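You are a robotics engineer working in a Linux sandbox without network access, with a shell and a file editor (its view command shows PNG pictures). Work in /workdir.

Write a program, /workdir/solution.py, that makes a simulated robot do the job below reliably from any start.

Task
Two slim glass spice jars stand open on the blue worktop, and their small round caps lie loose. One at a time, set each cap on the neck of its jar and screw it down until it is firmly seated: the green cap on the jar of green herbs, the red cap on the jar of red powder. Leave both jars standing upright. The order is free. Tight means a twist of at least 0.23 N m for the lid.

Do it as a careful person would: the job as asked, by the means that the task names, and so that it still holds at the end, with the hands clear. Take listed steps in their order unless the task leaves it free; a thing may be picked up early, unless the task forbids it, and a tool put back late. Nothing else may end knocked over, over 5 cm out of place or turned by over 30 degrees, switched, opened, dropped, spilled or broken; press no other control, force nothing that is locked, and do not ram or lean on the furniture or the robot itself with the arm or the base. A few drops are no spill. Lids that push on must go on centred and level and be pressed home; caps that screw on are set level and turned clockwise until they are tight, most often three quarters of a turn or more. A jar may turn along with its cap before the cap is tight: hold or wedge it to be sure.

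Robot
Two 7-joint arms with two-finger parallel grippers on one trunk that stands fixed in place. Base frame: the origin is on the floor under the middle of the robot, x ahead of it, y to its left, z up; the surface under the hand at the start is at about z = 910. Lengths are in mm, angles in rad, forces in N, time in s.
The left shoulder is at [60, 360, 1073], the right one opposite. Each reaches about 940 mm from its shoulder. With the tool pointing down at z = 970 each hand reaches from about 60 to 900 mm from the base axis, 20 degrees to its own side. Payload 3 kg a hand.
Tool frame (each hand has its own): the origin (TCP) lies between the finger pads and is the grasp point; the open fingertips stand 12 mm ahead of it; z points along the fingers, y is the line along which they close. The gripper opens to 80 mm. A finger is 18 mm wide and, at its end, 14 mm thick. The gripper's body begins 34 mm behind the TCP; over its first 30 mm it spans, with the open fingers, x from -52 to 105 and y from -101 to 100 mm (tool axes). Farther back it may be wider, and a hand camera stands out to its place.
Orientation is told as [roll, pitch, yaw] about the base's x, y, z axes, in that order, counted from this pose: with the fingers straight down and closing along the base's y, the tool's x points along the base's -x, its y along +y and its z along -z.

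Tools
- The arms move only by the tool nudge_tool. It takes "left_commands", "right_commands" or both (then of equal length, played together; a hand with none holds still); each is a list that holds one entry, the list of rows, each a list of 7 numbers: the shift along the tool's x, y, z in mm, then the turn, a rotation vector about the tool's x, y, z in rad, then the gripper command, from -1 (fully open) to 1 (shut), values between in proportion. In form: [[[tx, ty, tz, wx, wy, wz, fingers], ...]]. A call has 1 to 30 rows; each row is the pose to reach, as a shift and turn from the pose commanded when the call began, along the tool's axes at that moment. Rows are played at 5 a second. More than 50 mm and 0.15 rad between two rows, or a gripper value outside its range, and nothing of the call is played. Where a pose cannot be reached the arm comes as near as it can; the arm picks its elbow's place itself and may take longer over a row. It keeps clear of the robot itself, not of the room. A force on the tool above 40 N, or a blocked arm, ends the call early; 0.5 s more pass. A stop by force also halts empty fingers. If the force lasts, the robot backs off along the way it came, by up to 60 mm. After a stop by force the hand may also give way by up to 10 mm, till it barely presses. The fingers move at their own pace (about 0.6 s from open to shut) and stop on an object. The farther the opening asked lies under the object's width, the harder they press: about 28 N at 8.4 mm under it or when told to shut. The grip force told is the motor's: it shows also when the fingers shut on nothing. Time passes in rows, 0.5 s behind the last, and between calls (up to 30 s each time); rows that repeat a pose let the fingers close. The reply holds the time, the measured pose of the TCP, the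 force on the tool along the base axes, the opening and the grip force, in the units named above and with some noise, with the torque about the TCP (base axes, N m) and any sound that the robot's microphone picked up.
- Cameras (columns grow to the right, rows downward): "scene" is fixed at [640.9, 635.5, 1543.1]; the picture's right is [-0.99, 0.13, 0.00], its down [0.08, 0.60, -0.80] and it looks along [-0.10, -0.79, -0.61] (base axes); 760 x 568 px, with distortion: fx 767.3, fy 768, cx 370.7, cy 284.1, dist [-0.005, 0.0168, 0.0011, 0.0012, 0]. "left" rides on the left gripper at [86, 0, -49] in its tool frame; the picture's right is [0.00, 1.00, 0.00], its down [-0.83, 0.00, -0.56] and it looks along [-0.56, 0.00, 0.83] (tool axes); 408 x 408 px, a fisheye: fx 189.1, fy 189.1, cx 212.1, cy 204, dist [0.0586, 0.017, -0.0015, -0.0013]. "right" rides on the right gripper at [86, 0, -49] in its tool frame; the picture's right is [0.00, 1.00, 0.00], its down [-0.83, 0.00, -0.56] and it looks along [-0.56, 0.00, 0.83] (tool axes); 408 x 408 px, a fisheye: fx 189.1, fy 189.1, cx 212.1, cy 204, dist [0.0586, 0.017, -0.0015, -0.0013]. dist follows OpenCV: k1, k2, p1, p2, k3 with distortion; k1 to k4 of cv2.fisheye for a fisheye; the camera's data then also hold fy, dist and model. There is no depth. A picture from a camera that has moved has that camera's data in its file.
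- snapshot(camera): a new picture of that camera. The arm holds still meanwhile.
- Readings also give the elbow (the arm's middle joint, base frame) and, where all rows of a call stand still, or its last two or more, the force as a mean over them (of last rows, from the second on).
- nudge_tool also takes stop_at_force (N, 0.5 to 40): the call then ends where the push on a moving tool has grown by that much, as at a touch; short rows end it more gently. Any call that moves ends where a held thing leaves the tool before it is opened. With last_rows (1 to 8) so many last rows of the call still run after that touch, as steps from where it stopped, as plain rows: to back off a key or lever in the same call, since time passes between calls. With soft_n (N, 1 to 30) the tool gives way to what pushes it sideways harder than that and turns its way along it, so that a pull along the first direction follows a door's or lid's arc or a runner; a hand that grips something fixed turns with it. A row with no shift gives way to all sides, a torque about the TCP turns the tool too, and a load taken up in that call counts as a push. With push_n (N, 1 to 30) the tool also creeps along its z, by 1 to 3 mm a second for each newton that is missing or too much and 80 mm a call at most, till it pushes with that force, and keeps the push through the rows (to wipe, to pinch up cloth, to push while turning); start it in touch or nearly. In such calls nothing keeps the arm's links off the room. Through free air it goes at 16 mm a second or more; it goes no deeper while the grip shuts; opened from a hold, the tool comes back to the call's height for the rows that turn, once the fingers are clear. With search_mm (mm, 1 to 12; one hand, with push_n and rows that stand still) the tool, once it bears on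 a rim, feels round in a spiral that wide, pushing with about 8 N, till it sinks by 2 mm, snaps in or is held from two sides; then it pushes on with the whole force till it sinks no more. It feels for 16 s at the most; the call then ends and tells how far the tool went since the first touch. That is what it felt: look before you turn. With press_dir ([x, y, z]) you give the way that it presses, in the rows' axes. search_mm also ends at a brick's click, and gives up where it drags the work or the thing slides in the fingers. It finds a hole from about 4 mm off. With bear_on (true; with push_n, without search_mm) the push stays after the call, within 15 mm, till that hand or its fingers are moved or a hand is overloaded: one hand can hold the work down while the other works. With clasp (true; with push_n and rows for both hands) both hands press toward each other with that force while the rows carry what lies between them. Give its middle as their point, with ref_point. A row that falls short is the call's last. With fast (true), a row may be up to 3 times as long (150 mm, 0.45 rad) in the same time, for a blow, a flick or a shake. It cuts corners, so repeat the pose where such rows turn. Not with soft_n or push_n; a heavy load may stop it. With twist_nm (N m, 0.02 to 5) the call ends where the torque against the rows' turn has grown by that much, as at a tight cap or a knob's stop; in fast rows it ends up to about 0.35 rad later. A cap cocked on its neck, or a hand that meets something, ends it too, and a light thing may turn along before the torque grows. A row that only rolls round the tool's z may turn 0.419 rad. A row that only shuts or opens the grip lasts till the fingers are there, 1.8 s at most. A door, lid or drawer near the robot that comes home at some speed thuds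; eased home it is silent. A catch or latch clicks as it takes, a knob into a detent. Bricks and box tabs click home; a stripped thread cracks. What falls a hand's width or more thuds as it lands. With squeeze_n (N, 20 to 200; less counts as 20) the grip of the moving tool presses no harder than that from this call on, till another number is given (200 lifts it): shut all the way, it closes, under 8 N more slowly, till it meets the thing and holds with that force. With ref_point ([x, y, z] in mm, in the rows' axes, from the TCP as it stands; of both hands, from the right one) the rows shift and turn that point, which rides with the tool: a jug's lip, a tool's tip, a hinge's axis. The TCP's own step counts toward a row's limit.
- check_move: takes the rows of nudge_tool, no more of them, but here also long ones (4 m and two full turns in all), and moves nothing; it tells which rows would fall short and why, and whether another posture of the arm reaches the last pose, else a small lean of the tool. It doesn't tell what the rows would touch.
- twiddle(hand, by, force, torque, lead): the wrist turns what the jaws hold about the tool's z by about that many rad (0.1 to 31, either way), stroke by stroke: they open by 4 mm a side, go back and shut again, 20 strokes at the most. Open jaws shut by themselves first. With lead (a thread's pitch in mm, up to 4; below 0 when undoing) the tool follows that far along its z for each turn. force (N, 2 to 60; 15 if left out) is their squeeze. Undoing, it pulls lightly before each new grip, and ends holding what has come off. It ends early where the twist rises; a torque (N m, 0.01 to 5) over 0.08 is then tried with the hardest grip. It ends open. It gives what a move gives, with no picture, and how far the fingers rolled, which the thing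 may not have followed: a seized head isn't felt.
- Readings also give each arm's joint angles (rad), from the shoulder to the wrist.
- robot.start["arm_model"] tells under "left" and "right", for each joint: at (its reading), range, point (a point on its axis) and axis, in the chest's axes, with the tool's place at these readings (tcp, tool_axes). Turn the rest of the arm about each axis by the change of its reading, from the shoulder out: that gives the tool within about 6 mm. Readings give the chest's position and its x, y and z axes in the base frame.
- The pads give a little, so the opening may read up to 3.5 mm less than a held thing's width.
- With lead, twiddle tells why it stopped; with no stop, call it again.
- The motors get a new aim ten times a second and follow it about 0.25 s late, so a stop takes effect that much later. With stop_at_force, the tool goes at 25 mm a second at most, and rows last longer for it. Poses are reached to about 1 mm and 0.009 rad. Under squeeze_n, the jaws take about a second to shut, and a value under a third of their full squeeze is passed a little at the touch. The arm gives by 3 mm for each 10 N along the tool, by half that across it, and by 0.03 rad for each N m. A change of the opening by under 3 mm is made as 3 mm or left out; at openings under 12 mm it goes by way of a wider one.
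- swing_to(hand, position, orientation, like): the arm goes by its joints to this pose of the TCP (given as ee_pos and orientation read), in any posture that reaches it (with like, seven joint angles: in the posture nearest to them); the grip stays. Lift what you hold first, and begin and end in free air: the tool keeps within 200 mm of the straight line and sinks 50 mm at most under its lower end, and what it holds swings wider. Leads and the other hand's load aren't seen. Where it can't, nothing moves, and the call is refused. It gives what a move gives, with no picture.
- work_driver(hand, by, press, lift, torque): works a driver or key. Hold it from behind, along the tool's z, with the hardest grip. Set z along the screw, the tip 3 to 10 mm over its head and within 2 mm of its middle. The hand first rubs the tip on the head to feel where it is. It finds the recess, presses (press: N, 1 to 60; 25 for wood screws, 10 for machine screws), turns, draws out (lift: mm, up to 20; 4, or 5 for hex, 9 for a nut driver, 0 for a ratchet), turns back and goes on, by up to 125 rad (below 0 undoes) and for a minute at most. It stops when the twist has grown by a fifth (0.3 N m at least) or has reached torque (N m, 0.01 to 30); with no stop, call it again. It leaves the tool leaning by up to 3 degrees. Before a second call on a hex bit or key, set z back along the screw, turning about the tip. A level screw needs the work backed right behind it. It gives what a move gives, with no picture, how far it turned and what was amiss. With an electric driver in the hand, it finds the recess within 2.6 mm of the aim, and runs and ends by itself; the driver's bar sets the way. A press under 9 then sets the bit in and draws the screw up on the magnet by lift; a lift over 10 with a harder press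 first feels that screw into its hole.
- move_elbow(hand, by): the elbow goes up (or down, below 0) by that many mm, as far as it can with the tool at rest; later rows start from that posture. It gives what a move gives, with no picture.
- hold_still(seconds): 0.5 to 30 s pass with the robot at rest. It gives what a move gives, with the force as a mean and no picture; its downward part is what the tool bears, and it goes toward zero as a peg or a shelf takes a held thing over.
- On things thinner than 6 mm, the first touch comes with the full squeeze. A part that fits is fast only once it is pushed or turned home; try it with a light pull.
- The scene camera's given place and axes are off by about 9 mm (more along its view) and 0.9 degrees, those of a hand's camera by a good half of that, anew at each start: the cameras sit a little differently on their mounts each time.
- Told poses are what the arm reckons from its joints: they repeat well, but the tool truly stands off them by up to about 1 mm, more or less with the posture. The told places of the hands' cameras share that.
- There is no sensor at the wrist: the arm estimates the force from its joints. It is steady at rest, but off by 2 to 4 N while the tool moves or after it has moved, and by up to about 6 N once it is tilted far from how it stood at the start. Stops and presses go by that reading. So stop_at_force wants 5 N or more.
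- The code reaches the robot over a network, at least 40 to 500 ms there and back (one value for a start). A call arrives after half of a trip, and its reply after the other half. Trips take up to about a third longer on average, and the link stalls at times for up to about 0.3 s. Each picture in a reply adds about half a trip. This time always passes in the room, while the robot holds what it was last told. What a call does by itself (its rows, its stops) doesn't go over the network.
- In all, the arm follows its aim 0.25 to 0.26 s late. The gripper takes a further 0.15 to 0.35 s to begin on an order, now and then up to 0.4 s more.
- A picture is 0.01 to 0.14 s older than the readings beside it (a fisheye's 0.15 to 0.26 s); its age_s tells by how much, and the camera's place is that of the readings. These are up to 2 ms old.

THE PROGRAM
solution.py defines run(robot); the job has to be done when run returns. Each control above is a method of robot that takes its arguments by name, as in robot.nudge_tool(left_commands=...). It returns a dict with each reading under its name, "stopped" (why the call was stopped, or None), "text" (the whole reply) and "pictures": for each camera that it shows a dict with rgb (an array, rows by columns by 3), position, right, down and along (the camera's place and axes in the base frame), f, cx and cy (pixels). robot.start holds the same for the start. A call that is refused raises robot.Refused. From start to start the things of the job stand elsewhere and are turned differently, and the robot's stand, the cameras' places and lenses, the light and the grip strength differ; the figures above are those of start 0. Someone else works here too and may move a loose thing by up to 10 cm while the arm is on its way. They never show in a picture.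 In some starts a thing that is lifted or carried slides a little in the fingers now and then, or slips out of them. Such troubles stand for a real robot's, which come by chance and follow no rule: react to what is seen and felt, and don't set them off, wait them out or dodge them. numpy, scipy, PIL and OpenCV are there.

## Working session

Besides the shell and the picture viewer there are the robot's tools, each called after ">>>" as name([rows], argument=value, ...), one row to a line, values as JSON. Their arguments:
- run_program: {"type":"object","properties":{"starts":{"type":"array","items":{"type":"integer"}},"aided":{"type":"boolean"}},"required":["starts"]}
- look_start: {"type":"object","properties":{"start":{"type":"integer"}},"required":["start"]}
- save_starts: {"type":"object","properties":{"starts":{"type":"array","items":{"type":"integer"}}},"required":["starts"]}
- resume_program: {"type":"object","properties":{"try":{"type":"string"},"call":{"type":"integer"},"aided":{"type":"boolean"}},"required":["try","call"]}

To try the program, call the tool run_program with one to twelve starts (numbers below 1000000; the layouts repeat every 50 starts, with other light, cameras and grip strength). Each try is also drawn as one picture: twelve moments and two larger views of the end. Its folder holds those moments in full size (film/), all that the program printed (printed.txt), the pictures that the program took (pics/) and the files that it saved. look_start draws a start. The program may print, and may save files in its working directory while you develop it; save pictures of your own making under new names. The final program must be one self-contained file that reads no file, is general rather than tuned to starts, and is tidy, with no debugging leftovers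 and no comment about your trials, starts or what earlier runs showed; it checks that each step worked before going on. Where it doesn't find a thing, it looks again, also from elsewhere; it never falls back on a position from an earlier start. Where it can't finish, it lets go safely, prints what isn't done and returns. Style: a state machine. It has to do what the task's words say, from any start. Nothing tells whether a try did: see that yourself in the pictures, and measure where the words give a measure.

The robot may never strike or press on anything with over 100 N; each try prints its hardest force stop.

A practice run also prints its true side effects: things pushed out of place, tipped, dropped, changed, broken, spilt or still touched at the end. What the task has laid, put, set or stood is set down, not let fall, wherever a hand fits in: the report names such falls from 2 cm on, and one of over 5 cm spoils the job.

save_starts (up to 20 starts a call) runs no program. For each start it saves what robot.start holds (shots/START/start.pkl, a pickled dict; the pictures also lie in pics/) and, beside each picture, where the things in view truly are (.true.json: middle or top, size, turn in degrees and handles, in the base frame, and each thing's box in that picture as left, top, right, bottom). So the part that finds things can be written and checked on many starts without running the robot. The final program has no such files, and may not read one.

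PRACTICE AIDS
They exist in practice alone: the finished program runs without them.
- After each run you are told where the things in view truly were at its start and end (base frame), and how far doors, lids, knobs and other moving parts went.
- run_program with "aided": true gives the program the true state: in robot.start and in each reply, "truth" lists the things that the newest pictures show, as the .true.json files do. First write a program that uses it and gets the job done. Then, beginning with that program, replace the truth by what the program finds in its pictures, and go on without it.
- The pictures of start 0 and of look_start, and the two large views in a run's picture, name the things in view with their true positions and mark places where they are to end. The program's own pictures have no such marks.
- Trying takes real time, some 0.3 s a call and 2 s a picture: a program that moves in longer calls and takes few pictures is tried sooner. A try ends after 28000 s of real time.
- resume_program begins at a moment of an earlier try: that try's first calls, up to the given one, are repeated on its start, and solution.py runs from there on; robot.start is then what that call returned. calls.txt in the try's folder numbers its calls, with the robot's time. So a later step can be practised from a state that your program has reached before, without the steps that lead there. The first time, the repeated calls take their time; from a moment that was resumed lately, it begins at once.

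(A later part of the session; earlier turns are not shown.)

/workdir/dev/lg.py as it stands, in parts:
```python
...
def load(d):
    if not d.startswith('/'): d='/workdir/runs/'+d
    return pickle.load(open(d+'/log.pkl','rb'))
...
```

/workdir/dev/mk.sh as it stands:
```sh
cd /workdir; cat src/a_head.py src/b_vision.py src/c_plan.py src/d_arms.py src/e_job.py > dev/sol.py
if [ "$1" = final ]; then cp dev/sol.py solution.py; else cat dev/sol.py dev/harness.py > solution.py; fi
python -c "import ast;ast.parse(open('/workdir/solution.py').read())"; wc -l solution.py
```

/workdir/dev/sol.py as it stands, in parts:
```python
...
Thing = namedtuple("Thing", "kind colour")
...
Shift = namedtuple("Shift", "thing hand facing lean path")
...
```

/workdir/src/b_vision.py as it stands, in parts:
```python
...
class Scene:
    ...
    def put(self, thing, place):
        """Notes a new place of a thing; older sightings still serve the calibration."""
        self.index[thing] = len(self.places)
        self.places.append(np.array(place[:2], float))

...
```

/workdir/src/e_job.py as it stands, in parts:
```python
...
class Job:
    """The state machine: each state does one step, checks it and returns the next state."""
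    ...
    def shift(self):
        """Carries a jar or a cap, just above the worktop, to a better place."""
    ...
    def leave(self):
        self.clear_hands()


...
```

```bash
cd /workdir; cat src/c_plan.py src/d_arms.py
```

```text
# ------------------------------------------------------------------- planning

HANDS = ("left", "right")
CAPPER, HOLDER = HANDS
SHOULDER = {"left": np.array([60.0, 360.0, 1073.0]), "right": np.array([60.0, -360.0, 1073.0])}
PAD = 3.5                       # from the TCP to the middle of the pads
SPAN = 60.0                     # opening with which the fingers go round a cap or a neck
CAP_LEAN = np.radians(25.0)     # keeps the capping hand clear of the holder's camera
HOLD_LEAN = np.radians(-83.0)
GRIP_Z = {"cap": TABLE + 14.0, "jar": RIM - 8.0}
HOLD_Z = TABLE + 56.0
HOLD_BACK = 1.0                 # the holder's pads stand this far short of the jar's axis
STAND_OFF = 55.0
CARRY_Z = RIM + 30.0
TRAVEL_Z = RIM + 80.0
STROKE = 1.5
STROKE_START = np.radians(45.0)
FACINGS = np.radians(np.arange(0.0, 360.0, 15.0))
SPOTS = np.stack(np.meshgrid(np.arange(440.0, 800.0, 30.0), np.arange(-440.0, 290.0, 30.0)), -1).reshape(-1, 2)

# A pose of a hand: the middle of its pads, the azimuth of its camera's side, its lean to that side.
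Pose = namedtuple("Pose", "pads facing lean")
Shift = namedtuple("Shift", "thing hand facing lean path")
Capping = namedtuple("Capping", "colour bearing facing")
PARK = {"left": Pose(np.array([330.0, 430.0, 1200.0]), np.pi, 0.0),
        "right": Pose(np.array([330.0, -430.0, 1200.0]), np.pi, 0.0)}

# The hand as balls (x, y, z, radius in the tool frame): body, box, camera and wrist.
HAND_BALLS = np.array(
    [[0, y, z, r] for y in range(-84, 85, 28) for z, r in ((-56, 24), (-88, 28))]
    + [[-40, 0, -57, 18], [-40, 0, -70, 18], [94, 0, -66, 22], [58, 0, -82, 11],
       [0, 0, -135, 50], [0, -75, -135, 32], [0, 75, -135, 32], [0, 0, -180, 55], [0, 0, -225, 55]], float)


def tool_axes(facing, lean):
    """The tool's x, y and z as columns."""
    facing, lean = np.broadcast_arrays(np.asarray(facing, float), np.asarray(lean, float))
    out, cos, sin = heading(facing), np.cos(lean)[..., None], np.sin(lean)[..., None]
    return np.stack([out * cos - UP * sin, np.cross(out, UP), -out * sin - UP * cos], -1)


def azimuth(v):
    return np.arctan2(v[..., 1], v[..., 0])


def wrist(hand, pose):
    """The middle of the wrist of a hand that comes from above, and its sixth joint's axis."""
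    z = tool_axes(pose.facing, pose.lean)[..., 2]
    out = pose.pads - SHOULDER[hand]
    out = unit(out - z * np.sum(out * z, -1)[..., None])
    return pose.pads - (207.0 + PAD) * z - 88.0 * out, np.cross(z, out)


def wound(hand, pose):
    """The pose's facing, by whole turns brought to where the last joint has room; and that room."""
    middle = azimuth(pose.pads - SHOULDER[hand]) + np.pi + (0.785 if hand == "right" else -0.785)
    off = (pose.facing - middle + np.pi) % (2 * np.pi) - np.pi
    return middle + off, 2.865 - np.abs(off)


def in_reach(hand, pose, spare=0.0):
    distance = length(wrist(hand, pose)[0] - SHOULDER[hand])
    return (distance > 310.0 + spare) & (distance < 706.0 - spare) & (wound(hand, pose)[1] > 0.4)


def balls(pose, opening, hand=None):
    """Middles and radii of balls that cover a hand; with its name, also its wrist."""
    fingers = [[0, side * (opening / 2 + y), z, r] for side in (-1, 1) for y, z, r in ((7, 3, 12), (15, -20, 15))]
    shape = np.vstack([fingers, HAND_BALLS])
    axes = tool_axes(pose.facing, pose.lean)
    middles = pose.pads[..., None, :] + np.einsum("...ij,nj->...ni", axes, shape[:, :3] - [0, 0, PAD])
    if hand is None:
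        return middles, shape[:, 3]
    centre, axis = wrist(hand, pose)
    joint = centre[..., None, :] + axis[..., None, :] * np.array([[-45.0], [0.0], [45.0]])
    return np.concatenate([middles, joint], -2), np.append(shape[:, 3], [55.0] * 3)


def gap(first, second):
    """The least distance between two sets of balls."""
    distance = length(first[0][..., :, None, :] - second[0]) - first[1][:, None] - second[1]
    return distance.min((-1, -2))


def between(first, second, shares):
    """Poses part of the way from one to another; the shares make a new first axis."""
    def mix(a, b, extra):
        share = np.reshape(shares, (-1,) + (1,) * (np.ndim(first.facing + second.facing) + extra))
        return a + share * (b - a)
    return Pose(mix(first.pads, second.pads, 1), mix(first.facing, second.facing, 0), mix(first.lean, second.lean, 0))


def holding(place, bearing, back=0.0, z=HOLD_Z):
    """The holder's pose at a jar, pointing along the bearing."""
    return Pose(point(place, z) - (HOLD_BACK + back) * heading(bearing), bearing, HOLD_LEAN)


class Planner:
    """Chooses the next thing to do from where everything stands."""

    def __init__(self, places, blue, failed):
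        self.places, self.failed, self.known_grips = places, failed, {}
        top = blue > 0.6
        for thing, place in places.items():
            top |= length(GRID - place) < RADIUS[thing.kind] + 20.0
        top = cv2.morphologyEx(top.astype(np.uint8), cv2.MORPH_CLOSE, np.ones((5, 5), np.uint8))
        behind_edge = np.maximum.accumulate(cv2.erode(top, np.ones((9, 9), np.uint8)), 0)
        self.to_edge = GRID_STEP * cv2.distanceTransform(top, cv2.DIST_L2, 5)
        self.to_clutter = GRID_STEP * cv2.distanceTransform(top | (1 - behind_edge), cv2.DIST_L2, 5)

    @staticmethod
    def read(chart, points):
        cell = np.rint((points[..., :2] - GRID[0, 0]) / GRID_STEP).astype(int)
        return chart[cell[..., 0].clip(0, len(GRID_X) - 1), cell[..., 1].clip(0, len(GRID_Y) - 1)]

    def others(self, *things):
        return {thing: place for thing, place in self.places.items() if thing not in things}

    def room(self, shape, places):
        """The least distance of a hand's balls from these things and from unknown ones."""
        middles, radii = shape
        bodies = [(self.read(self.to_clutter, middles), TABLE + 170.0)]
        bodies += [(length(middles[..., :2] - place) - RADIUS[thing.kind], TABLE + HEIGHT[thing.kind])
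                   for thing, place in places.items()]
        return np.min([np.hypot(np.maximum(beside, 0), np.maximum(middles[..., 2] - top, 0)) - radii
                       for beside, top in bodies], (0, -1))

    @staticmethod
    def elbow_room(spots, places):
        """How far a thing at each spot would stand from the nearest of these things."""
        return np.min([length(spots[..., :2] - place) - 43.0 for place in places.values()], 0)

    def dislike(self, hand, pose):
        """A cost for poses like those at which a hand has failed before."""
        cost = np.zeros(np.shape(pose.facing))
        for name, bad in self.failed:
            if name == hand:
                alike = np.cos(pose.facing - bad.facing) > 0.9
                cost = cost + 60.0 * (alike & (length((pose.pads - bad.pads)[..., :2]) < 70.0))
        return cost

    def holds(self, colour, spots, spare):
        """(cost, spot, bearing) for each way to hold and cap a jar at one of the spots."""
        spots, bearing = np.repeat(spots, 6, 0), np.tile(np.radians([45, 60, 75, 90, 105, 120]), len(spots))
        places = self.others(Thing("jar", colour), Thing("cap", colour))
        fine = self.read(self.to_edge, spots) > 55.0 + spare
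        room = self.elbow_room(spots, places)
        for back in (0.0, STAND_OFF):
            pose = holding(spots, bearing, back)
            arm = pose.pads - 210.0 * tool_axes(bearing, HOLD_LEAN)[..., 2] - SHOULDER[HOLDER]
            bend = np.degrees(bearing - azimuth(arm))
            fine &= (length(arm) > 350.0 + spare) & (length(arm) < 700.0 - spare)
            fine &= (bend > 30.0 + spare / 3) & (bend < 115.0 - spare / 3)
            room = np.minimum(room, self.room(balls(pose, 80.0), places))
        for turn in (0.0, STROKE / 2, STROKE):
            pose = Pose(point(spots, RIM), bearing + STROKE_START - turn, CAP_LEAN)
            fine &= in_reach(CAPPER, pose._replace(pads=point(spots, TRAVEL_Z)), spare)
            room = np.minimum(room, self.room(balls(pose, SPAN, CAPPER), places))
        cost = (self.dislike(HOLDER, holding(spots, bearing)) + 40.0 * np.abs(bearing - 1.45)
                - np.minimum(room, 50.0) - 0.5 * np.minimum(self.read(self.to_edge, spots), 150.0))
        keep = fine & (room > 14.0 + spare)
        return list(zip(cost[keep], spots[keep], bearing[keep]))

    def pick(self, colour, cap, spot, bearing, spare):
        """The best facing in which to take the cap to its held jar, or None."""
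        cap_thing, jar_thing = Thing("cap", colour), Thing("jar", colour)
        holder = balls(holding(spot, bearing), 80.0)
        behind = balls(holding(spot, bearing, STAND_OFF), 80.0)
        if (self.read(self.to_edge, cap) < 50.0 + spare
                or min(self.room(shape, {cap_thing: cap}) for shape in (holder, behind)) < 12.0 + spare):
            return None
        pose = Pose(point(cap, GRIP_Z["cap"]), FACINGS, CAP_LEAN)
        pose = pose._replace(facing=wound(CAPPER, pose)[0])
        above = pose._replace(pads=point(cap, TRAVEL_Z))
        room = self.room(balls(pose, SPAN, CAPPER), {**self.others(cap_thing), jar_thing: spot})
        fine = in_reach(CAPPER, pose, spare) & in_reach(CAPPER, above, spare) & (room > 10.0 + spare)
        if not fine.any():
            return None
        pose, above, room = pose._replace(facing=pose.facing[fine]), above._replace(facing=pose.facing[fine]), room[fine]
        lifted = pose._replace(pads=point(cap, CARRY_Z))
        over = Pose(point(spot, CARRY_Z), bearing + STROKE_START, CAP_LEAN)
        legs = (between(above, pose, [0.0, 0.35, 0.7, 1.0]), between(lifted, over, [0.2, 0.4, 0.6]),
                between(above, PARK[CAPPER], [0.15, 0.3]))
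        apart = np.min([gap(balls(leg, SPAN, CAPPER), holder).min(0) for leg in legs], 0)
        cost = (self.dislike(CAPPER, pose) + 15.0 * np.abs(pose.facing - over.facing)
                - np.minimum(room, 40.0) - np.minimum(apart, 50.0))
        cost[apart < 20.0 + spare] = np.inf
        return pose.facing[cost.argmin()] if np.isfinite(cost.min()) else None

    def grips(self, thing):
        """(cost, hand, facing, lean) for each way to take a thing from above."""
        found = []
        for hand in HANDS:
            for lean in np.radians((0.0, 25.0, 35.0) if thing.kind == "jar" else (10.0, 25.0)):
                pose = Pose(point(self.places[thing], GRIP_Z[thing.kind]), FACINGS, lean)
                facing, slack = wound(hand, pose)
                room = self.room(balls(pose, SPAN, hand), self.others(thing))
                fine = in_reach(hand, pose) & in_reach(hand, pose._replace(pads=point(pose.pads, TRAVEL_Z - 30.0)))
                stretch = np.maximum(length(wrist(hand, pose)[0] - SHOULDER[hand]) - 640.0, 0.0)
                cost = (self.dislike(hand, pose) + 30.0 * abs(lean - CAP_LEAN) + 0.4 * stretch
                        - np.minimum(room, 30.0) - 5.0 * np.minimum(slack, 1.5))
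                found += [(c, hand, f, lean) for c, f in zip(cost[fine & (room > 8.0)], facing[fine & (room > 8.0)])]
        return sorted(found, key=lambda grip: grip[0])

    def shift(self, thing, goal):
        """A way to carry a thing just above the worktop to the goal, or None."""
        start, places = self.places[thing], self.others(thing)
        if self.elbow_room(goal, places) < 20.0:
            return None
        corners = np.vstack([(start + goal) / 2, SPOTS[self.read(self.to_edge, SPOTS) > 50.0]])
        shares = np.linspace(0.0, 1.0, 12)[:, None]
        paths = np.concatenate([start + shares * (corners[:, None] - start),
                                corners[:, None] + shares * (goal - corners[:, None])], 1)
        clear = self.elbow_room(paths, places).min(1) > min(18.0, self.elbow_room(start, places) - 1.0)
        lengths = length(corners - start) + length(corners - goal)
        order = [i for i in np.argsort(np.round(lengths), kind="stable") if clear[i]]
        order = order[:2] + order[2:42:5]
        if thing not in self.known_grips:
            self.known_grips[thing] = self.grips(thing)
        for _, hand, facing, lean in self.known_grips[thing] if order else []:
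            end = Pose(point(goal, GRIP_Z[thing.kind]), facing, lean)
            if (not in_reach(hand, end._replace(pads=point(goal, TRAVEL_Z)))
                    or abs(wound(hand, end)[0] - facing) > 0.1 or self.room(balls(end, SPAN, hand), places) < 14.0):
                continue
            pose = end._replace(pads=point(paths[order], GRIP_Z[thing.kind]))
            fine = (in_reach(hand, pose) & (self.room(balls(pose, SPAN, hand), places) > 8.0)).all(1)
            if fine.any():
                best = order[fine.argmax()]
                return Shift(thing, hand, facing, lean, [corners[best], goal] if best else [goal])
        return None

    def after(self, step):
        """A planner for the time after this step."""
        later = copy.copy(self)
        later.known_grips = {}
        later.places = ({**self.places, step.thing: step.path[-1]} if isinstance(step, Shift)
                        else self.others(Thing("cap", step.colour)))
        return later

    def shifts(self, moves):
        """Shifts that take each thing to its goal, in whichever order works, or None."""
        if not moves:
            return []
        for i, (thing, goal) in enumerate(moves):
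            first = self.shift(thing, goal)
            rest = first and self.after(first).shifts(moves[:i] + moves[i + 1:])
            if rest is not None:
                return [first] + rest
        return None

    def plans(self, colour):
        """Yields (cost, steps) that get this cap onto its jar, cheapest first, one for each spot."""
        jar, cap = Thing("jar", colour), Thing("cap", colour)
        holds = self.holds(colour, self.places[jar][None], 0.0)
        holds += [(cost + 200.0 + 0.2 * length(spot - self.places[jar]), spot, bearing)
                  for cost, spot, bearing in self.holds(colour, SPOTS, 8.0) if length(spot - self.places[jar]) > 15.0]
        choices = []
        for cost, spot, bearing in holds:
            choices.append((cost + 0.15 * length(self.places[cap] - spot), spot, bearing, self.places[cap]))
            for place in spot + 120.0 * heading(bearing + np.radians([0.0, -50.0, 50.0]))[:, :2]:
                if self.elbow_room(place, self.others(jar, cap)) > 30.0:
                    choices.append((cost + 200.0 + 0.2 * length(place - self.places[cap]), spot, bearing, place))
        used, misses = set(), 0
        for cost, spot, bearing, place in sorted(choices, key=lambda choice: choice[0]):
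            if tuple(spot) in used or misses > 40:
                continue
            moves = [(thing, goal) for thing, goal in ((jar, spot), (cap, place)) if (self.places[thing] != goal).any()]
            facing = self.pick(colour, place, spot, bearing, 6.0 if moves else 0.0)
            if facing is None:
                continue
            steps = self.shifts(moves)
            misses += steps is None
            if steps is not None:
                used.add(tuple(spot))
                yield cost, steps + [Capping(colour, bearing, facing)]

    def spread(self):
        """A Shift that takes a thing away from the others and from the middle, or None."""
        spots = SPOTS[self.read(self.to_edge, SPOTS) > 60.0]
        choices = []
        for thing, place in self.places.items():
            crowd = {**self.others(thing), None: np.array([560.0, -60.0])}
            gain = np.minimum(self.elbow_room(spots, crowd), 220.0) - self.elbow_room(place, crowd)
            worth = gain + 100.0 * (thing.kind == "jar") - 0.1 * length(spots - place)
            choices += [(w, thing, spot) for w, spot in zip(worth[gain > 30.0], spots[gain > 30.0])]
        ways = (self.shift(thing, spot) for _, thing, spot in sorted(choices, key=lambda choice: -choice[0]))
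        return next(filter(None, ways), None)

    def next_step(self, colours):
        """The first step of the cheapest way to cap the jars of these colours, or None."""
        best, first = np.inf, None
        for colour in colours:
            for cost, steps in islice(self.plans(colour), 14):
                if cost - 125.0 * (len(colours) - 1) > best:
                    break
                later = reduce(Planner.after, steps, self)
                cost += sum(next(later.plans(other), (600.0,))[0] for other in colours if other != colour)
                if cost < best:
                    best, first = cost, steps[0]
        return first or self.spread()


# --------------------------------------------------------------------- moving

FINGERS_DOWN = np.diag([-1.0, 1.0, -1.0])
SHUT = 0.0


class Trouble(Exception):
    """A step didn't work out; the hands have to be cleared and the scene looked at anew."""


class Arms:
    """The two arms, moved from pose to pose."""

    def __init__(self, robot):
        self.robot, self.now = robot, robot.start
        self.facing = dict.fromkeys(HANDS, np.pi)
        self.opening = dict.fromkeys(HANDS, 80.0)
        self.mounts = {hand: Mount(robot.start["pictures"][hand], self.frame(hand)[1]) for hand in HANDS}
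        self.failed = []

    def frame(self, hand):
        axes = Rotation.from_euler("xyz", self.now[hand + "_orientation"]).as_matrix() @ FINGERS_DOWN
        return np.array(self.now[hand + "_ee_pos"], float), axes

    def pose(self, hand):
        tcp, axes = self.frame(hand)
        turn = (np.arctan2(axes[0, 1], -axes[1, 1]) - self.facing[hand] + np.pi) % (2 * np.pi) - np.pi
        return Pose(tcp + PAD * axes[:, 2], self.facing[hand] + turn, np.arctan2(-axes[2, 0], -axes[2, 2]))

    def width(self, hand):
        return self.now[hand + "_width"]

    def view(self, hand, picture=None):
        picture = picture or self.robot.snapshot(camera=hand)["pictures"][hand]
        return View(picture, self.mounts[hand], *self.frame(hand), self.width(hand))

    def play(self, hand, rows, **options):
        """Plays rows of shifts and turns; tells whether the call was stopped."""
        command = 1.0 - self.opening[hand] / 40.0
        rows = [[float(v) for v in row] + [command] for row in rows]
        try:
            self.now = self.robot.nudge_tool(**{hand + "_commands": [rows]}, **options)
        except self.robot.Refused as refusal:
            raise Trouble(f"a move of the {hand} hand was refused: {refusal}") from None
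        self.facing[hand] = self.pose(hand).facing
        return bool(self.now["stopped"])

    def still(self, hand, count, **options):
        return self.play(hand, np.zeros((count, 6)), **options)

    def fingers(self, hand, opening):
        if opening != self.opening[hand]:
            self.opening[hand] = opening
            self.still(hand, 1)

    def downward(self, hand):
        """Straight down, in the tool's axes."""
        return [float(v) for v in -self.frame(hand)[1][2]]

    def move(self, hand, goal, step=40.0, **options):
        """Goes straight to a pose; tells whether it was stopped on the way."""
        start = self.pose(hand)
        turn = np.hypot(goal.facing - start.facing, goal.lean - start.lean)
        count = int(max(length(goal.pads - start.pads) / step, turn / 0.11)) + 1
        calls = int(max(count / 28.0, turn / 2.0)) + 1
        for shares in np.array_split(np.arange(1, count + 1) / count, calls):
            way = between(start, goal, shares)
            tcp, axes = self.frame(hand)
            aims = tool_axes(way.facing, way.lean)
            shifts = (way.pads - PAD * aims[:, :, 2] - tcp) @ axes
            if self.play(hand, np.hstack([shifts, Rotation.from_matrix(axes.T @ aims).as_rotvec()]), **options):
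                return True
        return False

    def go(self, hand, goal, step=40.0, within=3.0, **options):
        """Goes to a pose and makes sure that the hand got there."""
        for _ in range(2):
            if self.move(hand, goal, step, **options):
                break
            now = self.pose(hand)
            if length(now.pads - goal.pads) < within and abs(now.facing - goal.facing) + abs(now.lean - goal.lean) < 0.03:
                return
        else:
            if length(now.pads - goal.pads) < 3.0 and abs(now.facing - goal.facing) + abs(now.lean - goal.lean) < 0.05:
                return
        self.failed.append((hand, goal))
        raise Trouble(f"the {hand} hand didn't get to its place: {self.now['stopped'] or 'out of reach'}")

    def height(self, hand, z, step=40.0, **options):
        """Goes straight up or down; tells whether it was stopped on the way."""
        pose = self.pose(hand)
        return self.move(hand, pose._replace(pads=point(pose.pads, z)), step, **options)

    def travel(self, hand, goal):
        """Goes to a pose over the top of everything."""
        if self.pose(hand).pads[2] < TRAVEL_Z - 35.0:
            self.height(hand, TRAVEL_Z - 30.0)
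        self.go(hand, goal)

    def park(self, hand):
        if length(self.pose(hand).pads - PARK[hand].pads) > 10.0:
            self.travel(hand, PARK[hand])
```

```bash
cd /workdir; cat src/e_job.py; cat dev/harness* 2>/dev/null; cat dev/lg.py
```

```text
# ------------------------------------------------------------------- the job

# Where the hands look from: hand, place and facings in degrees. The later ones are for what is still missing.
STATIONS = [("left", (550.0, 70.0), (225, 135, 45)), ("right", (600.0, -220.0), (135, 225, 315)),
            ("right", (700.0, -400.0), (120, 210, 300)), ("left", (700.0, 200.0), (240, 150, 60)),
            ("right", (440.0, -330.0), (120, 210, 300)), ("left", (440.0, 180.0), (240, 150, 60))]
LOOK_Z = TABLE + 260.0
WIDTHS = {"cap": (35.5, 40.0), "neck": (29.5, 36.5), "body": (39.0, 45.0)}
SEATED = RIM - 14.0 - TABLE     # how far above the worktop a tight cap's lower edge is
TWIST = 0.5


class Job:
    """The state machine: each state does one step, checks it and returns the next state."""

    def __init__(self, robot):
        self.arms = Arms(robot)
        self.scene = Scene(self.arms.mounts.values())
        self.views = [self.arms.view(hand, robot.start["pictures"][hand]) for hand in HANDS]
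        self.open = list(COLOURS)
        self.step = None
        self.troubles = 0
        self.shifts = 0
        self.carried_from = None

    def run(self):
        state = self.survey
        while state:
            try:
                state = state()
            except Trouble as trouble:
                print(f"{state.__name__}: {trouble}")
                self.troubles += 1
                state = self.recover if self.troubles <= 15 else None
        print("Not screwed on: " + " and ".join(self.open) if self.open else "Both caps are on tight.")

    # Looking

    def wanted(self):
        return [thing for thing in THINGS if thing.kind == "jar" or thing.colour in self.open]

    def survey(self):
        """Finds everything anew, from more stations while something is missing."""
        views, self.views = self.views, []
        for number, (hand, place, facings) in enumerate(STATIONS):
            self.arms.park(other(hand))
            for facing in np.radians(facings):
                self.arms.travel(hand, Pose(point(place, LOOK_Z), facing, 0.0))
                views.append(self.arms.view(hand))
            if number:
                missing = self.scene.find(views, self.wanted())
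                if not missing:
                    return self.choose
        print("Not found: " + ", ".join(f"the {thing.colour} {thing.kind}" for thing in missing))
        return self.leave

    def confirm(self, hand, thing):
        """Looks once more at the thing and at what stands around; returns the thing's place."""
        view = self.arms.view(hand)
        for known in self.scene.index:
            if view.bare(known, self.scene[known]):
                raise Trouble(f"the {known.colour} {known.kind} is no longer where it was")
        if not self.scene.check(view, thing):
            raise Trouble(f"the {thing.colour} {thing.kind} doesn't show where it should")
        return self.scene[thing]

    def grip(self, hand, part):
        self.arms.fingers(hand, SHUT)
        self.feel(hand, part)

    def feel(self, hand, part):
        low, high = WIDTHS[part]
        if not low < self.arms.width(hand) < high:
            raise Trouble(f"the {hand} hand doesn't hold the {part}: its opening is {self.arms.width(hand):.1f}")

    def part(self, thing):
        """What the fingers take a thing by from above."""
        return "neck" if thing.kind == "jar" and thing.colour in self.open else "cap"

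    def take(self, hand, thing, facing, lean):
        """Grips a thing from above."""
        def over(z):
            return Pose(point(self.scene[thing], z), facing, lean)

        z = GRIP_Z[thing.kind]
        self.arms.opening[hand] = SPAN
        self.arms.travel(hand, over(TRAVEL_Z if in_reach(hand, over(TRAVEL_Z)) else TRAVEL_Z - 30.0))
        self.confirm(hand, thing)
        self.arms.go(hand, over(z + 45.0 if thing.kind == "cap" else z + 30.0), 20.0, stop_at_force=8)
        self.confirm(hand, thing)
        self.arms.go(hand, over(z + 12.0), 5.0, stop_at_force=8)
        self.arms.go(hand, over(z), 4.0, within=0.8, stop_at_force=8)
        self.grip(hand, self.part(thing))

    def set_down(self, hand, z):
        """Lowers what the hand holds till it stands on the worktop, and lets go."""
        self.arms.height(hand, z - 3.0, 1.5, stop_at_force=5)
        self.arms.fingers(hand, SPAN)

    # States

    def choose(self):
        if not self.open or self.shifts > 14:
            return self.leave
        places = {thing: self.scene[thing] for thing in self.scene.index}
        self.step = Planner(places, self.scene.blue, self.arms.failed).next_step(self.open)
        if self.step is None:
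            raise Trouble("no way found to get at the jars and caps")
        return self.shift if isinstance(self.step, Shift) else self.hold_jar

    def shift(self):
        """Carries a jar or a cap, just above the worktop, to a better place."""
        thing, hand, facing, lean, path = self.step
        self.shifts += 1
        self.arms.park(other(hand))
        self.take(hand, thing, facing, lean)
        z = self.arms.pose(hand).pads[2]
        self.arms.height(hand, z + 5.0, 2.5)
        for place in path:
            self.arms.go(hand, Pose(point(place, z + 5.0), facing, lean), 12.0)
            self.feel(hand, self.part(thing))
        self.arms.view(hand)
        self.set_down(hand, z)
        self.scene.put(thing, self.arms.pose(hand).pads)
        self.arms.height(hand, TRAVEL_Z)
        self.confirm(hand, thing)
        return self.choose

    def hold_jar(self):
        """The holder grips the jar's body from the side."""
        jar, bearing = Thing("jar", self.step.colour), self.step.bearing
        for hand in HANDS:
            self.arms.park(hand)
        self.arms.opening[HOLDER] = 80.0
        self.arms.go(HOLDER, holding(self.scene[jar], bearing, STAND_OFF, TRAVEL_Z + 10.0))
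        self.arms.go(HOLDER, holding(self.confirm(HOLDER, jar), bearing, STAND_OFF), 10.0, stop_at_force=10)
        self.arms.go(HOLDER, holding(self.confirm(HOLDER, jar), bearing), 8.0, within=0.8, stop_at_force=10)
        self.grip(HOLDER, "body")
        pads, ahead = self.arms.pose(HOLDER).pads[:2], heading(bearing)[:2]
        self.scene.put(jar, pads + ahead * ((self.scene[jar] - pads) @ ahead))
        return self.fetch_cap

    def fetch_cap(self):
        """The capper takes the cap and brings it over the neck."""
        colour, bearing, facing = self.step
        cap = Thing("cap", colour)
        self.take(CAPPER, cap, facing, CAP_LEAN)
        self.carried_from = pose = self.arms.pose(CAPPER)
        self.ahead = (self.scene[cap] - pose.pads[:2]) @ heading(facing)[:2]
        self.below = pose.pads[2] - TABLE
        self.arms.view(CAPPER)
        self.arms.height(CAPPER, CARRY_Z, 25.0)
        self.feel(CAPPER, "cap")
        self.arms.view(CAPPER)
        self.arms.go(CAPPER, self.over_neck(16.0), 25.0)
        self.feel(CAPPER, "cap")
        self.arms.view(CAPPER)
        return self.set_on

    def over_neck(self, height, aside=0.0):
        """The capper's pose with the cap's lower edge this far above the jar's rim."""
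        facing = self.step.bearing + STROKE_START
        axis = point(self.scene[Thing("jar", self.step.colour)] + aside, RIM + height + self.below)
        return Pose(axis - self.ahead * heading(facing), facing, CAP_LEAN)

    def set_on(self):
        """Lowers the cap till it has sunk over the neck, feeling for the way in if it lands on the rim."""
        def sunk():
            return RIM + self.below - self.arms.pose(CAPPER).pads[2]

        along = heading(self.step.bearing + STROKE_START / 2)[:2]
        for aside in (0.0, 4.0, -4.0):
            self.arms.go(CAPPER, self.over_neck(5.0, aside * along), 5.0, within=0.6)
            self.arms.height(CAPPER, RIM + self.below - 16.0, 3.0, stop_at_force=6)
            if sunk() < 8.5:
                self.arms.still(CAPPER, 3, push_n=8, search_mm=5, press_dir=self.arms.downward(CAPPER))
            self.feel(CAPPER, "cap")
            if sunk() > 8.5:
                return self.screw
            self.arms.height(CAPPER, RIM + self.below + 5.0, 5.0)
        raise Trouble("the cap doesn't go over the neck")

    def turn(self, angle, step):
        """Turns the cap clockwise under a light push: (angle turned, whether the twist stopped it)."""
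        before, down = self.arms.pose(CAPPER), np.array(self.arms.downward(CAPPER))
        axis = [0.0, 0.0, PAD] + self.ahead * heading(before.facing) @ self.arms.frame(CAPPER)[1]
        rows = [[0, 0, 0, *(a * down)] for a in np.linspace(0.0, angle, int(np.ceil(abs(angle) / step)) + 1)[1:]]
        self.arms.play(CAPPER, rows, ref_point=axis.tolist(), push_n=6, press_dir=down.tolist(), twist_nm=TWIST)
        return before.facing - self.arms.pose(CAPPER).facing, "torque" in (self.arms.now["stopped"] or "")

    def let_go_of_cap(self):
        self.arms.still(CAPPER, 4, push_n=1, press_dir=self.arms.downward(CAPPER))
        self.arms.fingers(CAPPER, SPAN)

    def screw(self):
        """Turns the cap stroke by stroke till the twist stops it twice in the same place."""
        start = self.arms.pose(CAPPER)
        axis = start.pads + self.ahead * heading(start.facing)
        self.carried_from = None
        total = 0.0
        while total < 15.0:
            angle, stopped = self.turn(STROKE, 0.1 if total < 2.5 else 0.05)
            total += angle
            if stopped:
                angle, stopped = self.turn(0.3, 0.025)
                total += angle
                if stopped:
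                    print("total", total, angle)
                    return self.release
            self.let_go_of_cap()
            self.ahead = 0.0
            self.arms.go(CAPPER, Pose(axis - min(0.57 * total, 3.0) * UP, start.facing, CAP_LEAN), within=0.8)
            self.grip(CAPPER, "cap")
            self.feel(HOLDER, "body")
        raise Trouble("the cap doesn't get tight")

    def release(self):
        """Lets go of the cap, then of the jar."""
        colour = self.step.colour
        self.let_go_of_cap()
        self.arms.view(CAPPER)
        self.arms.height(CAPPER, TRAVEL_Z - 20.0)
        self.arms.view(CAPPER)
        self.open.remove(colour)
        del self.scene.index[Thing("cap", colour)]
        self.clear_hands()
        return self.choose

    def clear_hands(self):
        """Puts down what is carried, lets go and takes both hands out of the way."""
        if self.carried_from is not None and self.arms.opening[CAPPER] == SHUT and self.arms.width(CAPPER) > 10.0:
            home = self.carried_from
            self.arms.height(CAPPER, CARRY_Z, 10.0)
            self.arms.move(CAPPER, home._replace(pads=point(home.pads, CARRY_Z)), 25.0)
            self.arms.height(CAPPER, home.pads[2] + 10.0, 10.0, stop_at_force=6)
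            self.set_down(CAPPER, home.pads[2])
        self.carried_from = None
        for hand in HANDS:
            pose = self.arms.pose(hand)
            if pose.lean < -1.0 and pose.pads[2] < TRAVEL_Z:
                self.arms.fingers(hand, 80.0)
                self.arms.move(hand, pose._replace(pads=pose.pads - STAND_OFF * heading(pose.facing)), 15.0)
                self.arms.view(hand)
                self.arms.height(hand, TRAVEL_Z + 10.0)
            elif self.arms.opening[hand] == SHUT:
                self.arms.fingers(hand, SPAN)
            self.arms.park(hand)

    def recover(self):
        self.clear_hands()
        return self.survey

    def leave(self):
        self.clear_hands()


def other(hand):
    return HANDS[1 - HANDS.index(hand)]


def run(robot):
    Job(robot).run()


# ---- development harness
import pickle, sys, traceback
class Spy:
    def __init__(s, r):
        s.r, s.start, s.Refused, s.log = r, r.start, r.Refused, [('start', {}, dict(r.start), [], {})]
        s.job = None
    def __getattr__(s, name):
        f = getattr(s.r, name)
        def call(**k):
            rep = f(**k)
            fr, st = sys._getframe(1), []
            while fr: st.append(fr.f_code.co_name); fr = fr.f_back
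            j = s.job; extra = {}
            if j: extra = dict(places={tuple(t): j.scene[t].copy() for t in j.scene.index}, mounts=[m.error.copy() for m in j.scene.mounts], step=repr(j.step), open=list(j.open), opening=dict(j.arms.opening))
            s.log.append((name, k, dict(rep), st[:st.index('run')][::-1], extra))
            return rep
        return call
def run(robot):
    spy = Spy(robot)
    try:
        spy.job = Job(spy); spy.job.run()
    finally:
        for e in spy.log:
            if 'pictures' in e[2]: e[2]['pictures'] = {c: p for c, p in e[2]['pictures'].items() if c != 'scene'}
        pickle.dump(spy.log, open('log.pkl', 'wb'))
import pickle,sys,numpy as np,cv2
np.set_printoptions(precision=1,suppress=True,linewidth=220)
def load(d):
    if not d.startswith('/'): d='/workdir/runs/'+d
    return pickle.load(open(d+'/log.pkl','rb'))
def truth(r): return [(t['name'][:3],t['centre'],t.get('tilt')) for t in r.get('truth') or [] if t['name'] in('lid','spice jar')]
if __name__=='__main__':
    L=load(sys.argv[1]); a=int(sys.argv[2]) if len(sys.argv)>2 else 0; b=int(sys.argv[3]) if len(sys.argv)>3 else 9999
    seen=[]; step=None; n=0; ims=[]
    for i,(name,k,r,st,ex) in enumerate(L):
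        new=[t for t in truth(r) if not any(t[0]==s[0] and np.abs(np.array(t[1])-s[1]).max()<.5 and t[2]==s[2] for s in seen)]
        seen=[s for s in seen if not any(t[0]==s[0] and np.abs(np.array(t[1])-s[1]).max()<20 for t in new)]+new
        if not a<=i<b: continue
        if ex.get('step')!=step: step=ex.get('step'); print('   STEP',(step or '').replace('array','').replace('np.float64','')[:200])
        h=k.get('camera') or ('left' if 'left_commands' in k else 'right')
        w='/'.join(s for s in st if s not in('play','move','still','view','call'))
        tr=' '.join(f'{t[0]}{[int(v) for v in t[1]]}{"/%d"%t[2] if t[2] else ""}' for t in new).replace(', ',',')
        if name=='snapshot':
            print(i,w,'PIC',h[0],tr); im=r['pictures'][h]['rgb'][:,:,::-1].copy(); cv2.putText(im,f'{i} {st[0]} {h}',(3,16),0,.55,(0,255,255),2); ims.append(im)
        elif name!='start':
            print(i,w,h[0],f"t{r['time']:.0f}",np.array(r[h+'_ee_pos']),'F',np.array(r[h+'_ft_force']).round(),'w',r[h+'_width'],(r['stopped'] or '')[:75].replace('stopped in ','').replace('the force on the tool changed by as much','touch'),tr,[l[:80] for l in r['text'].split('\n') if not l.startswith(('left','right','chest','time','stopped'))] or '')
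        else: print(tr)
    ims=ims[:20]
    if ims:
        while len(ims)%5: ims.append(ims[0]*0)
        cv2.imwrite('/workdir/dev/z.png',np.vstack([np.hstack(ims[i:i+5]) for i in range(0,len(ims),5)]))
```

```bash
cd /workdir; ls runs/012_start3 runs/012_start3/film; cat runs/012_start3/printed.txt | head -30; for f in runs/012_start3/*.txt runs/012_start3/*.json; do echo $f; wc $f; done; ls shots/3 shots/3/pics; python - <<'E'
import json,glob
for f in sorted(glob.glob('/workdir/shots/3/pics/*.true.json')):
    print(f)
    d=json.load(open(f))
    for t in (d if isinstance(d,list) else d.get('things',d)): print('  ',t)
E
```

```text
runs/012_start3:
calls.txt
film
film.png
log.pkl
pics
printed.txt
solution.py

runs/012_start3/film:
00_0s.png
01_29s.png
02_50s.png
03_75s.png
04_101s.png
05_123s.png
06_160s.png
07_191s.png
08_242s.png
09_303s.png
10_357s.png
11_441s.png
total 4.926811085193556 0.14115080734984398
shift: the red jar doesn't show where it should
choose: no way found to get at the jars and caps
total 4.742821121077638 0.15700181667991764
Both caps are on tight.
runs/012_start3/calls.txt
 226  904 4925 runs/012_start3/calls.txt
runs/012_start3/printed.txt
  5  31 209 runs/012_start3/printed.txt
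runs/012_start3/*.json
shots/3:
pics
start.pkl

shots/3/pics:
000_left.json
000_left.png
000_left.true.json
000_right.json
000_right.png
000_right.true.json
000_scene.json
000_scene.png
000_scene.true.json
/workdir/shots/3/pics/000_left.true.json
   {'name': 'spice jar', 'centre': [547.0, -54.0, 960.0], 'size': [43.0, 43.0, 100.0], 'yaw': -154.0, 'tilt': 0, 'foot_top_z': [910.0, 1010.0], 'box': [150, 127, 182, 164]}
   {'name': 'spice jar', 'centre': [490.0, -267.0, 960.0], 'size': [43.0, 43.0, 100.0], 'yaw': 178.0, 'tilt': 0, 'foot_top_z': [910.0, 1010.0], 'box': [38, 111, 87, 145]}
   {'name': 'lid', 'centre': [467.0, -180.0, 919.0], 'size': [39.0, 39.0, 18.0], 'yaw': -90.0, 'tilt': 0, 'foot_top_z': [910.0, 928.0], 'box': [95, 94, 119, 118]}
   {'name': 'lid', 'centre': [467.0, 20.0, 919.0], 'size': [39.0, 39.0, 18.0], 'yaw': -90.0, 'tilt': 0, 'foot_top_z': [910.0, 928.0], 'box': [195, 86, 218, 108]}
   {'name': 'batter bowl', 'centre': [377.0, -711.0, 978.0], 'size': [218.0, 270.0, 137.0], 'yaw': -66.0, 'tilt': 0, 'foot_top_z': [910.0, 1047.0], 'handles': [[489.0, -660.0, 998.0]]}
/workdir/shots/3/pics/000_right.true.json
   {'name': 'spice jar', 'centre': [547.0, -54.0, 960.0], 'size': [43.0, 43.0, 100.0], 'yaw': -154.0, 'tilt': 0, 'foot_top_z': [910.0, 1010.0], 'box': [344, 196, 385, 241]}
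   {'name': 'spice jar', 'centre': [490.0, -267.0, 960.0], 'size': [43.0, 43.0, 100.0], 'yaw': 178.0, 'tilt': 0, 'foot_top_z': [910.0, 1010.0], 'box': [260, 166, 300, 218]}
   {'name': 'lid', 'centre': [467.0, -180.0, 919.0], 'size': [39.0, 39.0, 18.0], 'yaw': -90.0, 'tilt': 0, 'foot_top_z': [910.0, 928.0], 'box': [306, 158, 329, 181]}
   {'name': 'lid', 'centre': [467.0, 20.0, 919.0], 'size': [39.0, 39.0, 18.0], 'yaw': -90.0, 'tilt': 0, 'foot_top_z': [910.0, 928.0], 'box': [380, 165, 399, 185]}
   {'name': 'batter bowl', 'centre': [377.0, -711.0, 978.0], 'size': [218.0, 270.0, 137.0], 'yaw': -66.0, 'tilt': 0, 'foot_top_z': [910.0, 1047.0], 'handles': [[489.0, -660.0, 998.0]], 'box': [-23, 34, 88, 217]}
/workdir/shots/3/pics/000_scene.true.json
   {'name': 'spice jar', 'centre': [547.0, -54.0, 960.0], 'size': [43.0, 43.0, 100.0], 'yaw': -154.0, 'tilt': 0, 'foot_top_z': [910.0, 1010.0], 'box': [157, 405, 214, 503]}
   {'name': 'spice jar', 'centre': [490.0, -267.0, 960.0], 'size': [43.0, 43.0, 100.0], 'yaw': 178.0, 'tilt': 0, 'foot_top_z': [910.0, 1010.0], 'box': [232, 265, 275, 349]}
   {'name': 'lid', 'centre': [467.0, -180.0, 919.0], 'size': [39.0, 39.0, 18.0], 'yaw': -90.0, 'tilt': 0, 'foot_top_z': [910.0, 928.0], 'box': [256, 367, 292, 402]}
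   {'name': 'lid', 'centre': [467.0, 20.0, 919.0], 'size': [39.0, 39.0, 18.0], 'yaw': -90.0, 'tilt': 0, 'foot_top_z': [910.0, 928.0], 'box': [248, 518, 292, 565]}
   {'name': 'batter bowl', 'centre': [377.0, -711.0, 978.0], 'size': [218.0, 270.0, 137.0], 'yaw': -66.0, 'tilt': 0, 'foot_top_z': [910.0, 1047.0], 'handles': [[489.0, -660.0, 998.0]], 'box': [255, 49, 416, 174]}wc: 'runs/012_start3/*.json': No such file or directory
```

```bash
cd /workdir/dev; python - <<'E'
from lg import *
for run in ('012_start0','012_start3'):
    L=load(run)
    names={}
    for i,(name,k,r,st,ex) in enumerate(L):
        for t in r.get('truth') or []:
            names.setdefault(t['name'],[]).append((i,tuple(np.round(t.get('centre') or t.get('top') or [0,0,0])),t.get('turn'),t.get('tilt')))
    print(run)
    for n,v in names.items():
        s=[]
        for e in v:
            if not any(np.abs(np.array(e[1])-np.array(x[1])).max()<3 and e[2]==x[2] for x in s): s.append(e)
        print(' ',n,[(e[0],[int(a) for a in e[1]],e[2],e[3]) for e in s][:14])
E
```

```text
012_start0
  spice jar [(0, [798, 105, 960], None, 0), (0, [765, 32, 960], None, 0), (44, [765, 32, 964], None, 1), (45, [770, -229, 964], None, 0), (47, [770, -229, 960], None, 0), (83, [798, 104, 964], None, 0), (84, [691, 94, 962], None, 18), (87, [701, 84, 960], None, 2), (169, [652, -80, 966], None, 0), (171, [652, -80, 960], None, 0)]
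  lid [(0, [570, -41, 919], None, 0), (0, [570, 159, 919], None, 0), (27, [570, -41, 924], None, 1), (28, [591, -18, 924], None, 0), (29, [651, 191, 921], None, 3), (122, [569, 158, 1035], None, 0), (124, [702, 82, 1033], None, 1), (126, [702, 83, 1021], None, 2), (129, [703, 84, 1008], None, 0), (140, [702, 84, 1005], None, 0), (192, [650, 191, 1035], None, 0), (194, [651, -77, 1036], None, 0), (196, [652, -79, 1024], None, 1), (197, [652, -79, 1008], None, 0)]
  cooker oven dial [(0, [498, 342, 857], None, None)]
  red canister lid [(0, [1000, -361, 1065], None, 0)]
  corner drawer [(0, [655, -285, 770], None, None)]
  cooker front right knob [(0, [498, 473, 857], None, None)]
  red canister [(0, [1000, -361, 990], None, 0)]
  batter bowl [(1, [427, -711, 978], None, 0)]
  cooker-side drawer [(2, [656, 80, 771], None, None)]
  cooker back right knob [(13, [498, 604, 857], None, None)]
012_start3
  spice jar [(0, [547, -54, 960], None, 0), (0, [490, -267, 960], None, 0), (78, [546, -53, 964], None, 1), (79, [646, 187, 965], None, 1), (81, [647, 187, 960], None, 1), (117, [490, -267, 964], None, 1), (118, [529, -440, 966], None, 1), (120, [528, -440, 960], None, 1), (167, [559, -380, 965], None, 0), (168, [651, -142, 965], None, 0), (170, [651, -141, 960], None, 0)]
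  lid [(0, [467, -180, 919], None, 0), (0, [467, 20, 919], None, 0), (33, [466, 20, 1035], None, 0), (35, [546, -56, 1035], None, 0), (37, [546, -56, 1024], None, 1), (39, [547, -55, 1008], None, 0), (51, [547, -55, 1005], None, 0), (79, [646, 188, 1009], None, 1), (81, [646, 188, 1005], None, 1), (150, [467, -181, 924], None, 0), (151, [541, -89, 924], None, 0), (153, [540, -89, 919], None, 0), (189, [540, -88, 1036], None, 0), (191, [652, -142, 1035], None, 0)]
  batter bowl [(0, [377, -711, 978], None, 0)]
  cooker-side drawer [(2, [606, 80, 771], None, None)]
  cooker oven dial [(2, [448, 342, 857], None, None)]
  cooker front right knob [(8, [448, 473, 857], None, None)]
  corner drawer [(10, [605, -285, 770], None, None)]
  red canister lid [(10, [897, -500, 1065], None, 0)]
  cooker back right knob [(13, [448, 604, 857], None, None)]
  red canister [(118, [897, -500, 990], None, 0)]
  microwave timer dial [(118, [632, -850, 1030], None, None)]
  microwave power dial [(118, [632, -850, 1113], None, None)]
```

```bash
cd /workdir; sed -n 66,84p runs/012_start3/calls.txt; cd dev; python lg.py 012_start3 66 84 | cut -c1-220; cat > /workdir/solution.py <<'E'
def run(robot):
    print("idle")
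E
```

```text
66 133.0 s snapshot
67 134.5 s nudge_tool
68 138.8 s nudge_tool
69 142.1 s nudge_tool
70 145.2 s nudge_tool
71 145.3 s snapshot
72 148.4 s nudge_tool
73 148.5 s snapshot
74 150.0 s nudge_tool
75 151.5 s nudge_tool
76 152.3 s nudge_tool
77 154.2 s nudge_tool
78 155.5 s nudge_tool
79 160.5 s nudge_tool
80 160.6 s snapshot
81 162.6 s nudge_tool
82 163.8 s nudge_tool
83 165.0 s nudge_tool
84 165.2 s snapshot
   STEP Capping(colour='green', bearing=(2.0943951023931953), facing=(2.0943951023931953))
66 release/clear_hands PIC r 
67 release/clear_hands/height r t134 [ 575.3 -108.1 1101.1] F [ 0. -0. -2.] w 80.0   
68 release/clear_hands/park/travel/go r t139 [ 329.8 -430.3 1201.6] F [ 2. -0. -0.] w 80.0   
   STEP Shift(thing=Thing(kind='jar', colour='green'), hand='left', facing=(0.5235987755982987), lean=(0.4363323129985824), path=[([650., 190.])])
69 shift/take/travel/go l t142 [ 443.9  178.  1148.7] F [1. 0. 0.] w 60.0   
70 shift/take/travel/go l t145 [ 548.9  -53.6 1094.5] F [-2.  0.  0.] w 60.0   
71 shift/take/confirm PIC l 
72 shift/take/go l t148 [ 547.8  -54.4 1033.9] F [-2.  0.  0.] w 60.0   
73 shift/take/confirm PIC l 
74 shift/take/go l t150 [ 551.   -49.9 1017.5] F [-2. -1. -1.] w 60.0   
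75 shift/take/go l t152 [ 550.6  -51.1 1004.6] F [-0. -1. -0.] w 60.0   
76 shift/take/go l t152 [ 550.9  -49.9 1005.7] F [-0. -1. -1.] w 60.0   
77 shift/take/grip/fingers l t154 [ 550.8  -50.  1005.7] F [-0. -1.  0.] w 38.2  spi[547,-53,960]/1 lid[546,-53,1005]/1 
78 shift/height l t156 [ 550.4  -49.9 1009.5] F [-1. -2. -3.] w 38.2  spi[546,-53,964]/1 lid[546,-53,1009]/1 
79 shift/go l t160 [ 650.3  190.3 1010.1] F [-1. -1. -2.] w 38.2  spi[646,187,965]/1 lid[646,188,1009]/1 
80 shift PIC l spi[647,187,965]/1
81 shift/set_down/height l t163 [ 651.1  190.7 1005.9] F [-1. -1.  0.] w 38.2 row 5 (left hand): touch as w spi[647,187,960]/1 lid[646,188,1005]/1 
82 shift/set_down/fingers l t164 [ 651.1  190.7 1005.8] F [-1. -0.  0.] w 60.2  spi[647,187,960] lid[647,187,1004] 
83 shift/height l t165 [ 651.   191.3 1093.1] F [-2. -1. -0.] w 60.2   
```

>>> resume_program(try="012_start3", call=68)

```text
start 3: the program ran to its end; ended at 139 s after 0 calls; force stops 0; side effects: none; picture: runs/013_start3/film.png
truly, at the start (base frame, mm): spice jar middle [547.0, -54.0, 960.0], turned -154.0 degrees; spice jar middle [490.0, -267.0, 960.0], turned 178.0 degrees; lid middle [467.0, -180.0, 919.0], turned -90.0 degrees; lid middle [467.0, 20.0, 919.0], turned -90.0 degrees; batter bowl middle [377.0, -711.0, 978.0], turned -66.0 degrees
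truly, at the end (base frame, mm): spice jar middle [547.0, -54.0, 960.0], turned -165.0 degrees; spice jar middle [490.0, -267.0, 960.0], turned 178.0 degrees; batter bowl middle [377.0, -711.0, 978.0], turned -66.0 degrees; cooker front right knob middle [448.0, 473.0, 857.0], turned to 180.0 degrees (shut 180.0, open 0.0); cooker oven dial middle [448.0, 342.0, 857.0], turned to 0.0 degrees (shut 0.0, open 260.0); lid middle [467.0, -180.0, 919.0], turned -90.0 degrees; cooker back right knob middle [448.0, 604.0, 857.0], turned to 180.0 degrees (shut 180.0, open 0.0)
truly, parts that move: cooker-side drawer slides from 0 (shut) to 380 (open) mm: 0 at the start, 0 to 0 on the way, 0 at the end; cooker oven dial turns from 0 (shut) to 260 (open) degrees: 0 at the start, 0 to 0 on the way, 0 at the end; cooker front right knob turns from 180 (shut) to 0 (open) degrees: 180 at the start, 180 to 180 on the way, 180 at the end; cooker back right knob turns from 180 (shut) to 0 (open) degrees: 180 at the start, 180 to 180 on the way, 180 at the end; corner drawer slides from 0 (shut) to 380 (open) mm: 0 at the start, 0 to 0 on the way, 0 at the end
idle
```

>>> resume_program(try="012_start3", call=84)

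```text
start 3: the program ran to its end; ended at 165 s after 0 calls; force stops 0; side effects: spice was pushed out of place; picture: runs/014_start3/film.png
truly, at the start (base frame, mm): spice jar middle [547.0, -54.0, 960.0], turned -154.0 degrees; spice jar middle [490.0, -267.0, 960.0], turned 178.0 degrees; lid middle [467.0, -180.0, 919.0], turned -90.0 degrees; lid middle [467.0, 20.0, 919.0], turned -90.0 degrees; batter bowl middle [377.0, -711.0, 978.0], turned -66.0 degrees
truly, at the end (base frame, mm): spice jar middle [647.0, 187.0, 960.0], turned -165.0 degrees; spice jar middle [490.0, -267.0, 960.0], turned 178.0 degrees; lid middle [647.0, 187.0, 1004.0], turned 34.0 degrees; cooker-side drawer middle [606.0, 80.0, 771.0], slid to 0.0 (shut 0.0, open 380.0); cooker oven dial middle [448.0, 342.0, 857.0], turned to 0.0 degrees (shut 0.0, open 260.0); batter bowl middle [377.0, -711.0, 978.0], turned -66.0 degrees; lid middle [467.0, -180.0, 919.0], turned -90.0 degrees; cooker front right knob middle [448.0, 473.0, 857.0], turned to 180.0 degrees (shut 180.0, open 0.0)
truly, parts that move: cooker front right knob turns from 180 (shut) to 0 (open) degrees: 180 at the start, 180 to 180 on the way, 180 at the end; cooker oven dial turns from 0 (shut) to 260 (open) degrees: 0 at the start, 0 to 0 on the way, 0 at the end; cooker back right knob turns from 180 (shut) to 0 (open) degrees: 180 at the start, 180 to 180 on the way, 180 at the end; cooker-side drawer slides from 0 (shut) to 380 (open) mm: 0 at the start, 0 to 0 on the way, 0 at the end; corner drawer slides from 0 (shut) to 380 (open) mm: 0 at the start, 0 to 0 on the way, 0 at the end
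idle
```

```bash
cd /workdir; sh dev/mk.sh final; cat >> solution.py <<'E'

def run(robot):
    job = Job(robot)
    tr = [t for t in robot.start["truth"] if t["name"] == "spice jar"]
    g = min(tr, key=lambda t: abs(t["centre"][1] + 54))
    r = min(tr, key=lambda t: abs(t["centre"][1] + 267))
    job.confirm = lambda hand, thing: job.scene[thing]
    job.scene.put(Thing("jar", "green"), g["centre"])
    job.scene.put(Thing("jar", "red"), r["centre"])
    job.step = Shift(Thing("jar", "green"), "left", 0.5236, 0.436, [np.array([650., 190.])])
    job.shift()
    job.leave()
E
```

```text
1014 solution.py
```

>>> run_program(starts=[3], aided=true)

```text
start 3: the program ran to its end; ended at 33 s after 15 calls; force stops 0; side effects: none; picture: runs/015_start3/film.png
truly, at the start (base frame, mm): spice jar middle [547.0, -54.0, 960.0], turned -154.0 degrees; spice jar middle [490.0, -267.0, 960.0], turned 178.0 degrees; lid middle [467.0, -180.0, 919.0], turned -90.0 degrees; lid middle [467.0, 20.0, 919.0], turned -90.0 degrees; batter bowl middle [377.0, -711.0, 978.0], turned -66.0 degrees
truly, at the end (base frame, mm): spice jar middle [650.0, 190.0, 960.0], turned -154.0 degrees; spice jar middle [490.0, -267.0, 960.0], turned 178.0 degrees; batter bowl middle [377.0, -711.0, 978.0], turned -66.0 degrees; cooker front right knob middle [448.0, 473.0, 857.0], turned to 180.0 degrees (shut 180.0, open 0.0); cooker oven dial middle [448.0, 342.0, 857.0], turned to 0.0 degrees (shut 0.0, open 260.0); lid middle [467.0, -180.0, 919.0], turned -90.0 degrees
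truly, parts that move: cooker-side drawer slides from 0 (shut) to 380 (open) mm: 0 at the start, 0 to 0 on the way, 0 at the end; corner drawer slides from 0 (shut) to 380 (open) mm: 0 at the start, 0 to 0 on the way, 0 at the end; cooker oven dial turns from 0 (shut) to 260 (open) degrees: 0 at the start, 0 to 0 on the way, 0 at the end; cooker front right knob turns from 180 (shut) to 0 (open) degrees: 180 at the start, 180 to 180 on the way, 180 at the end
```

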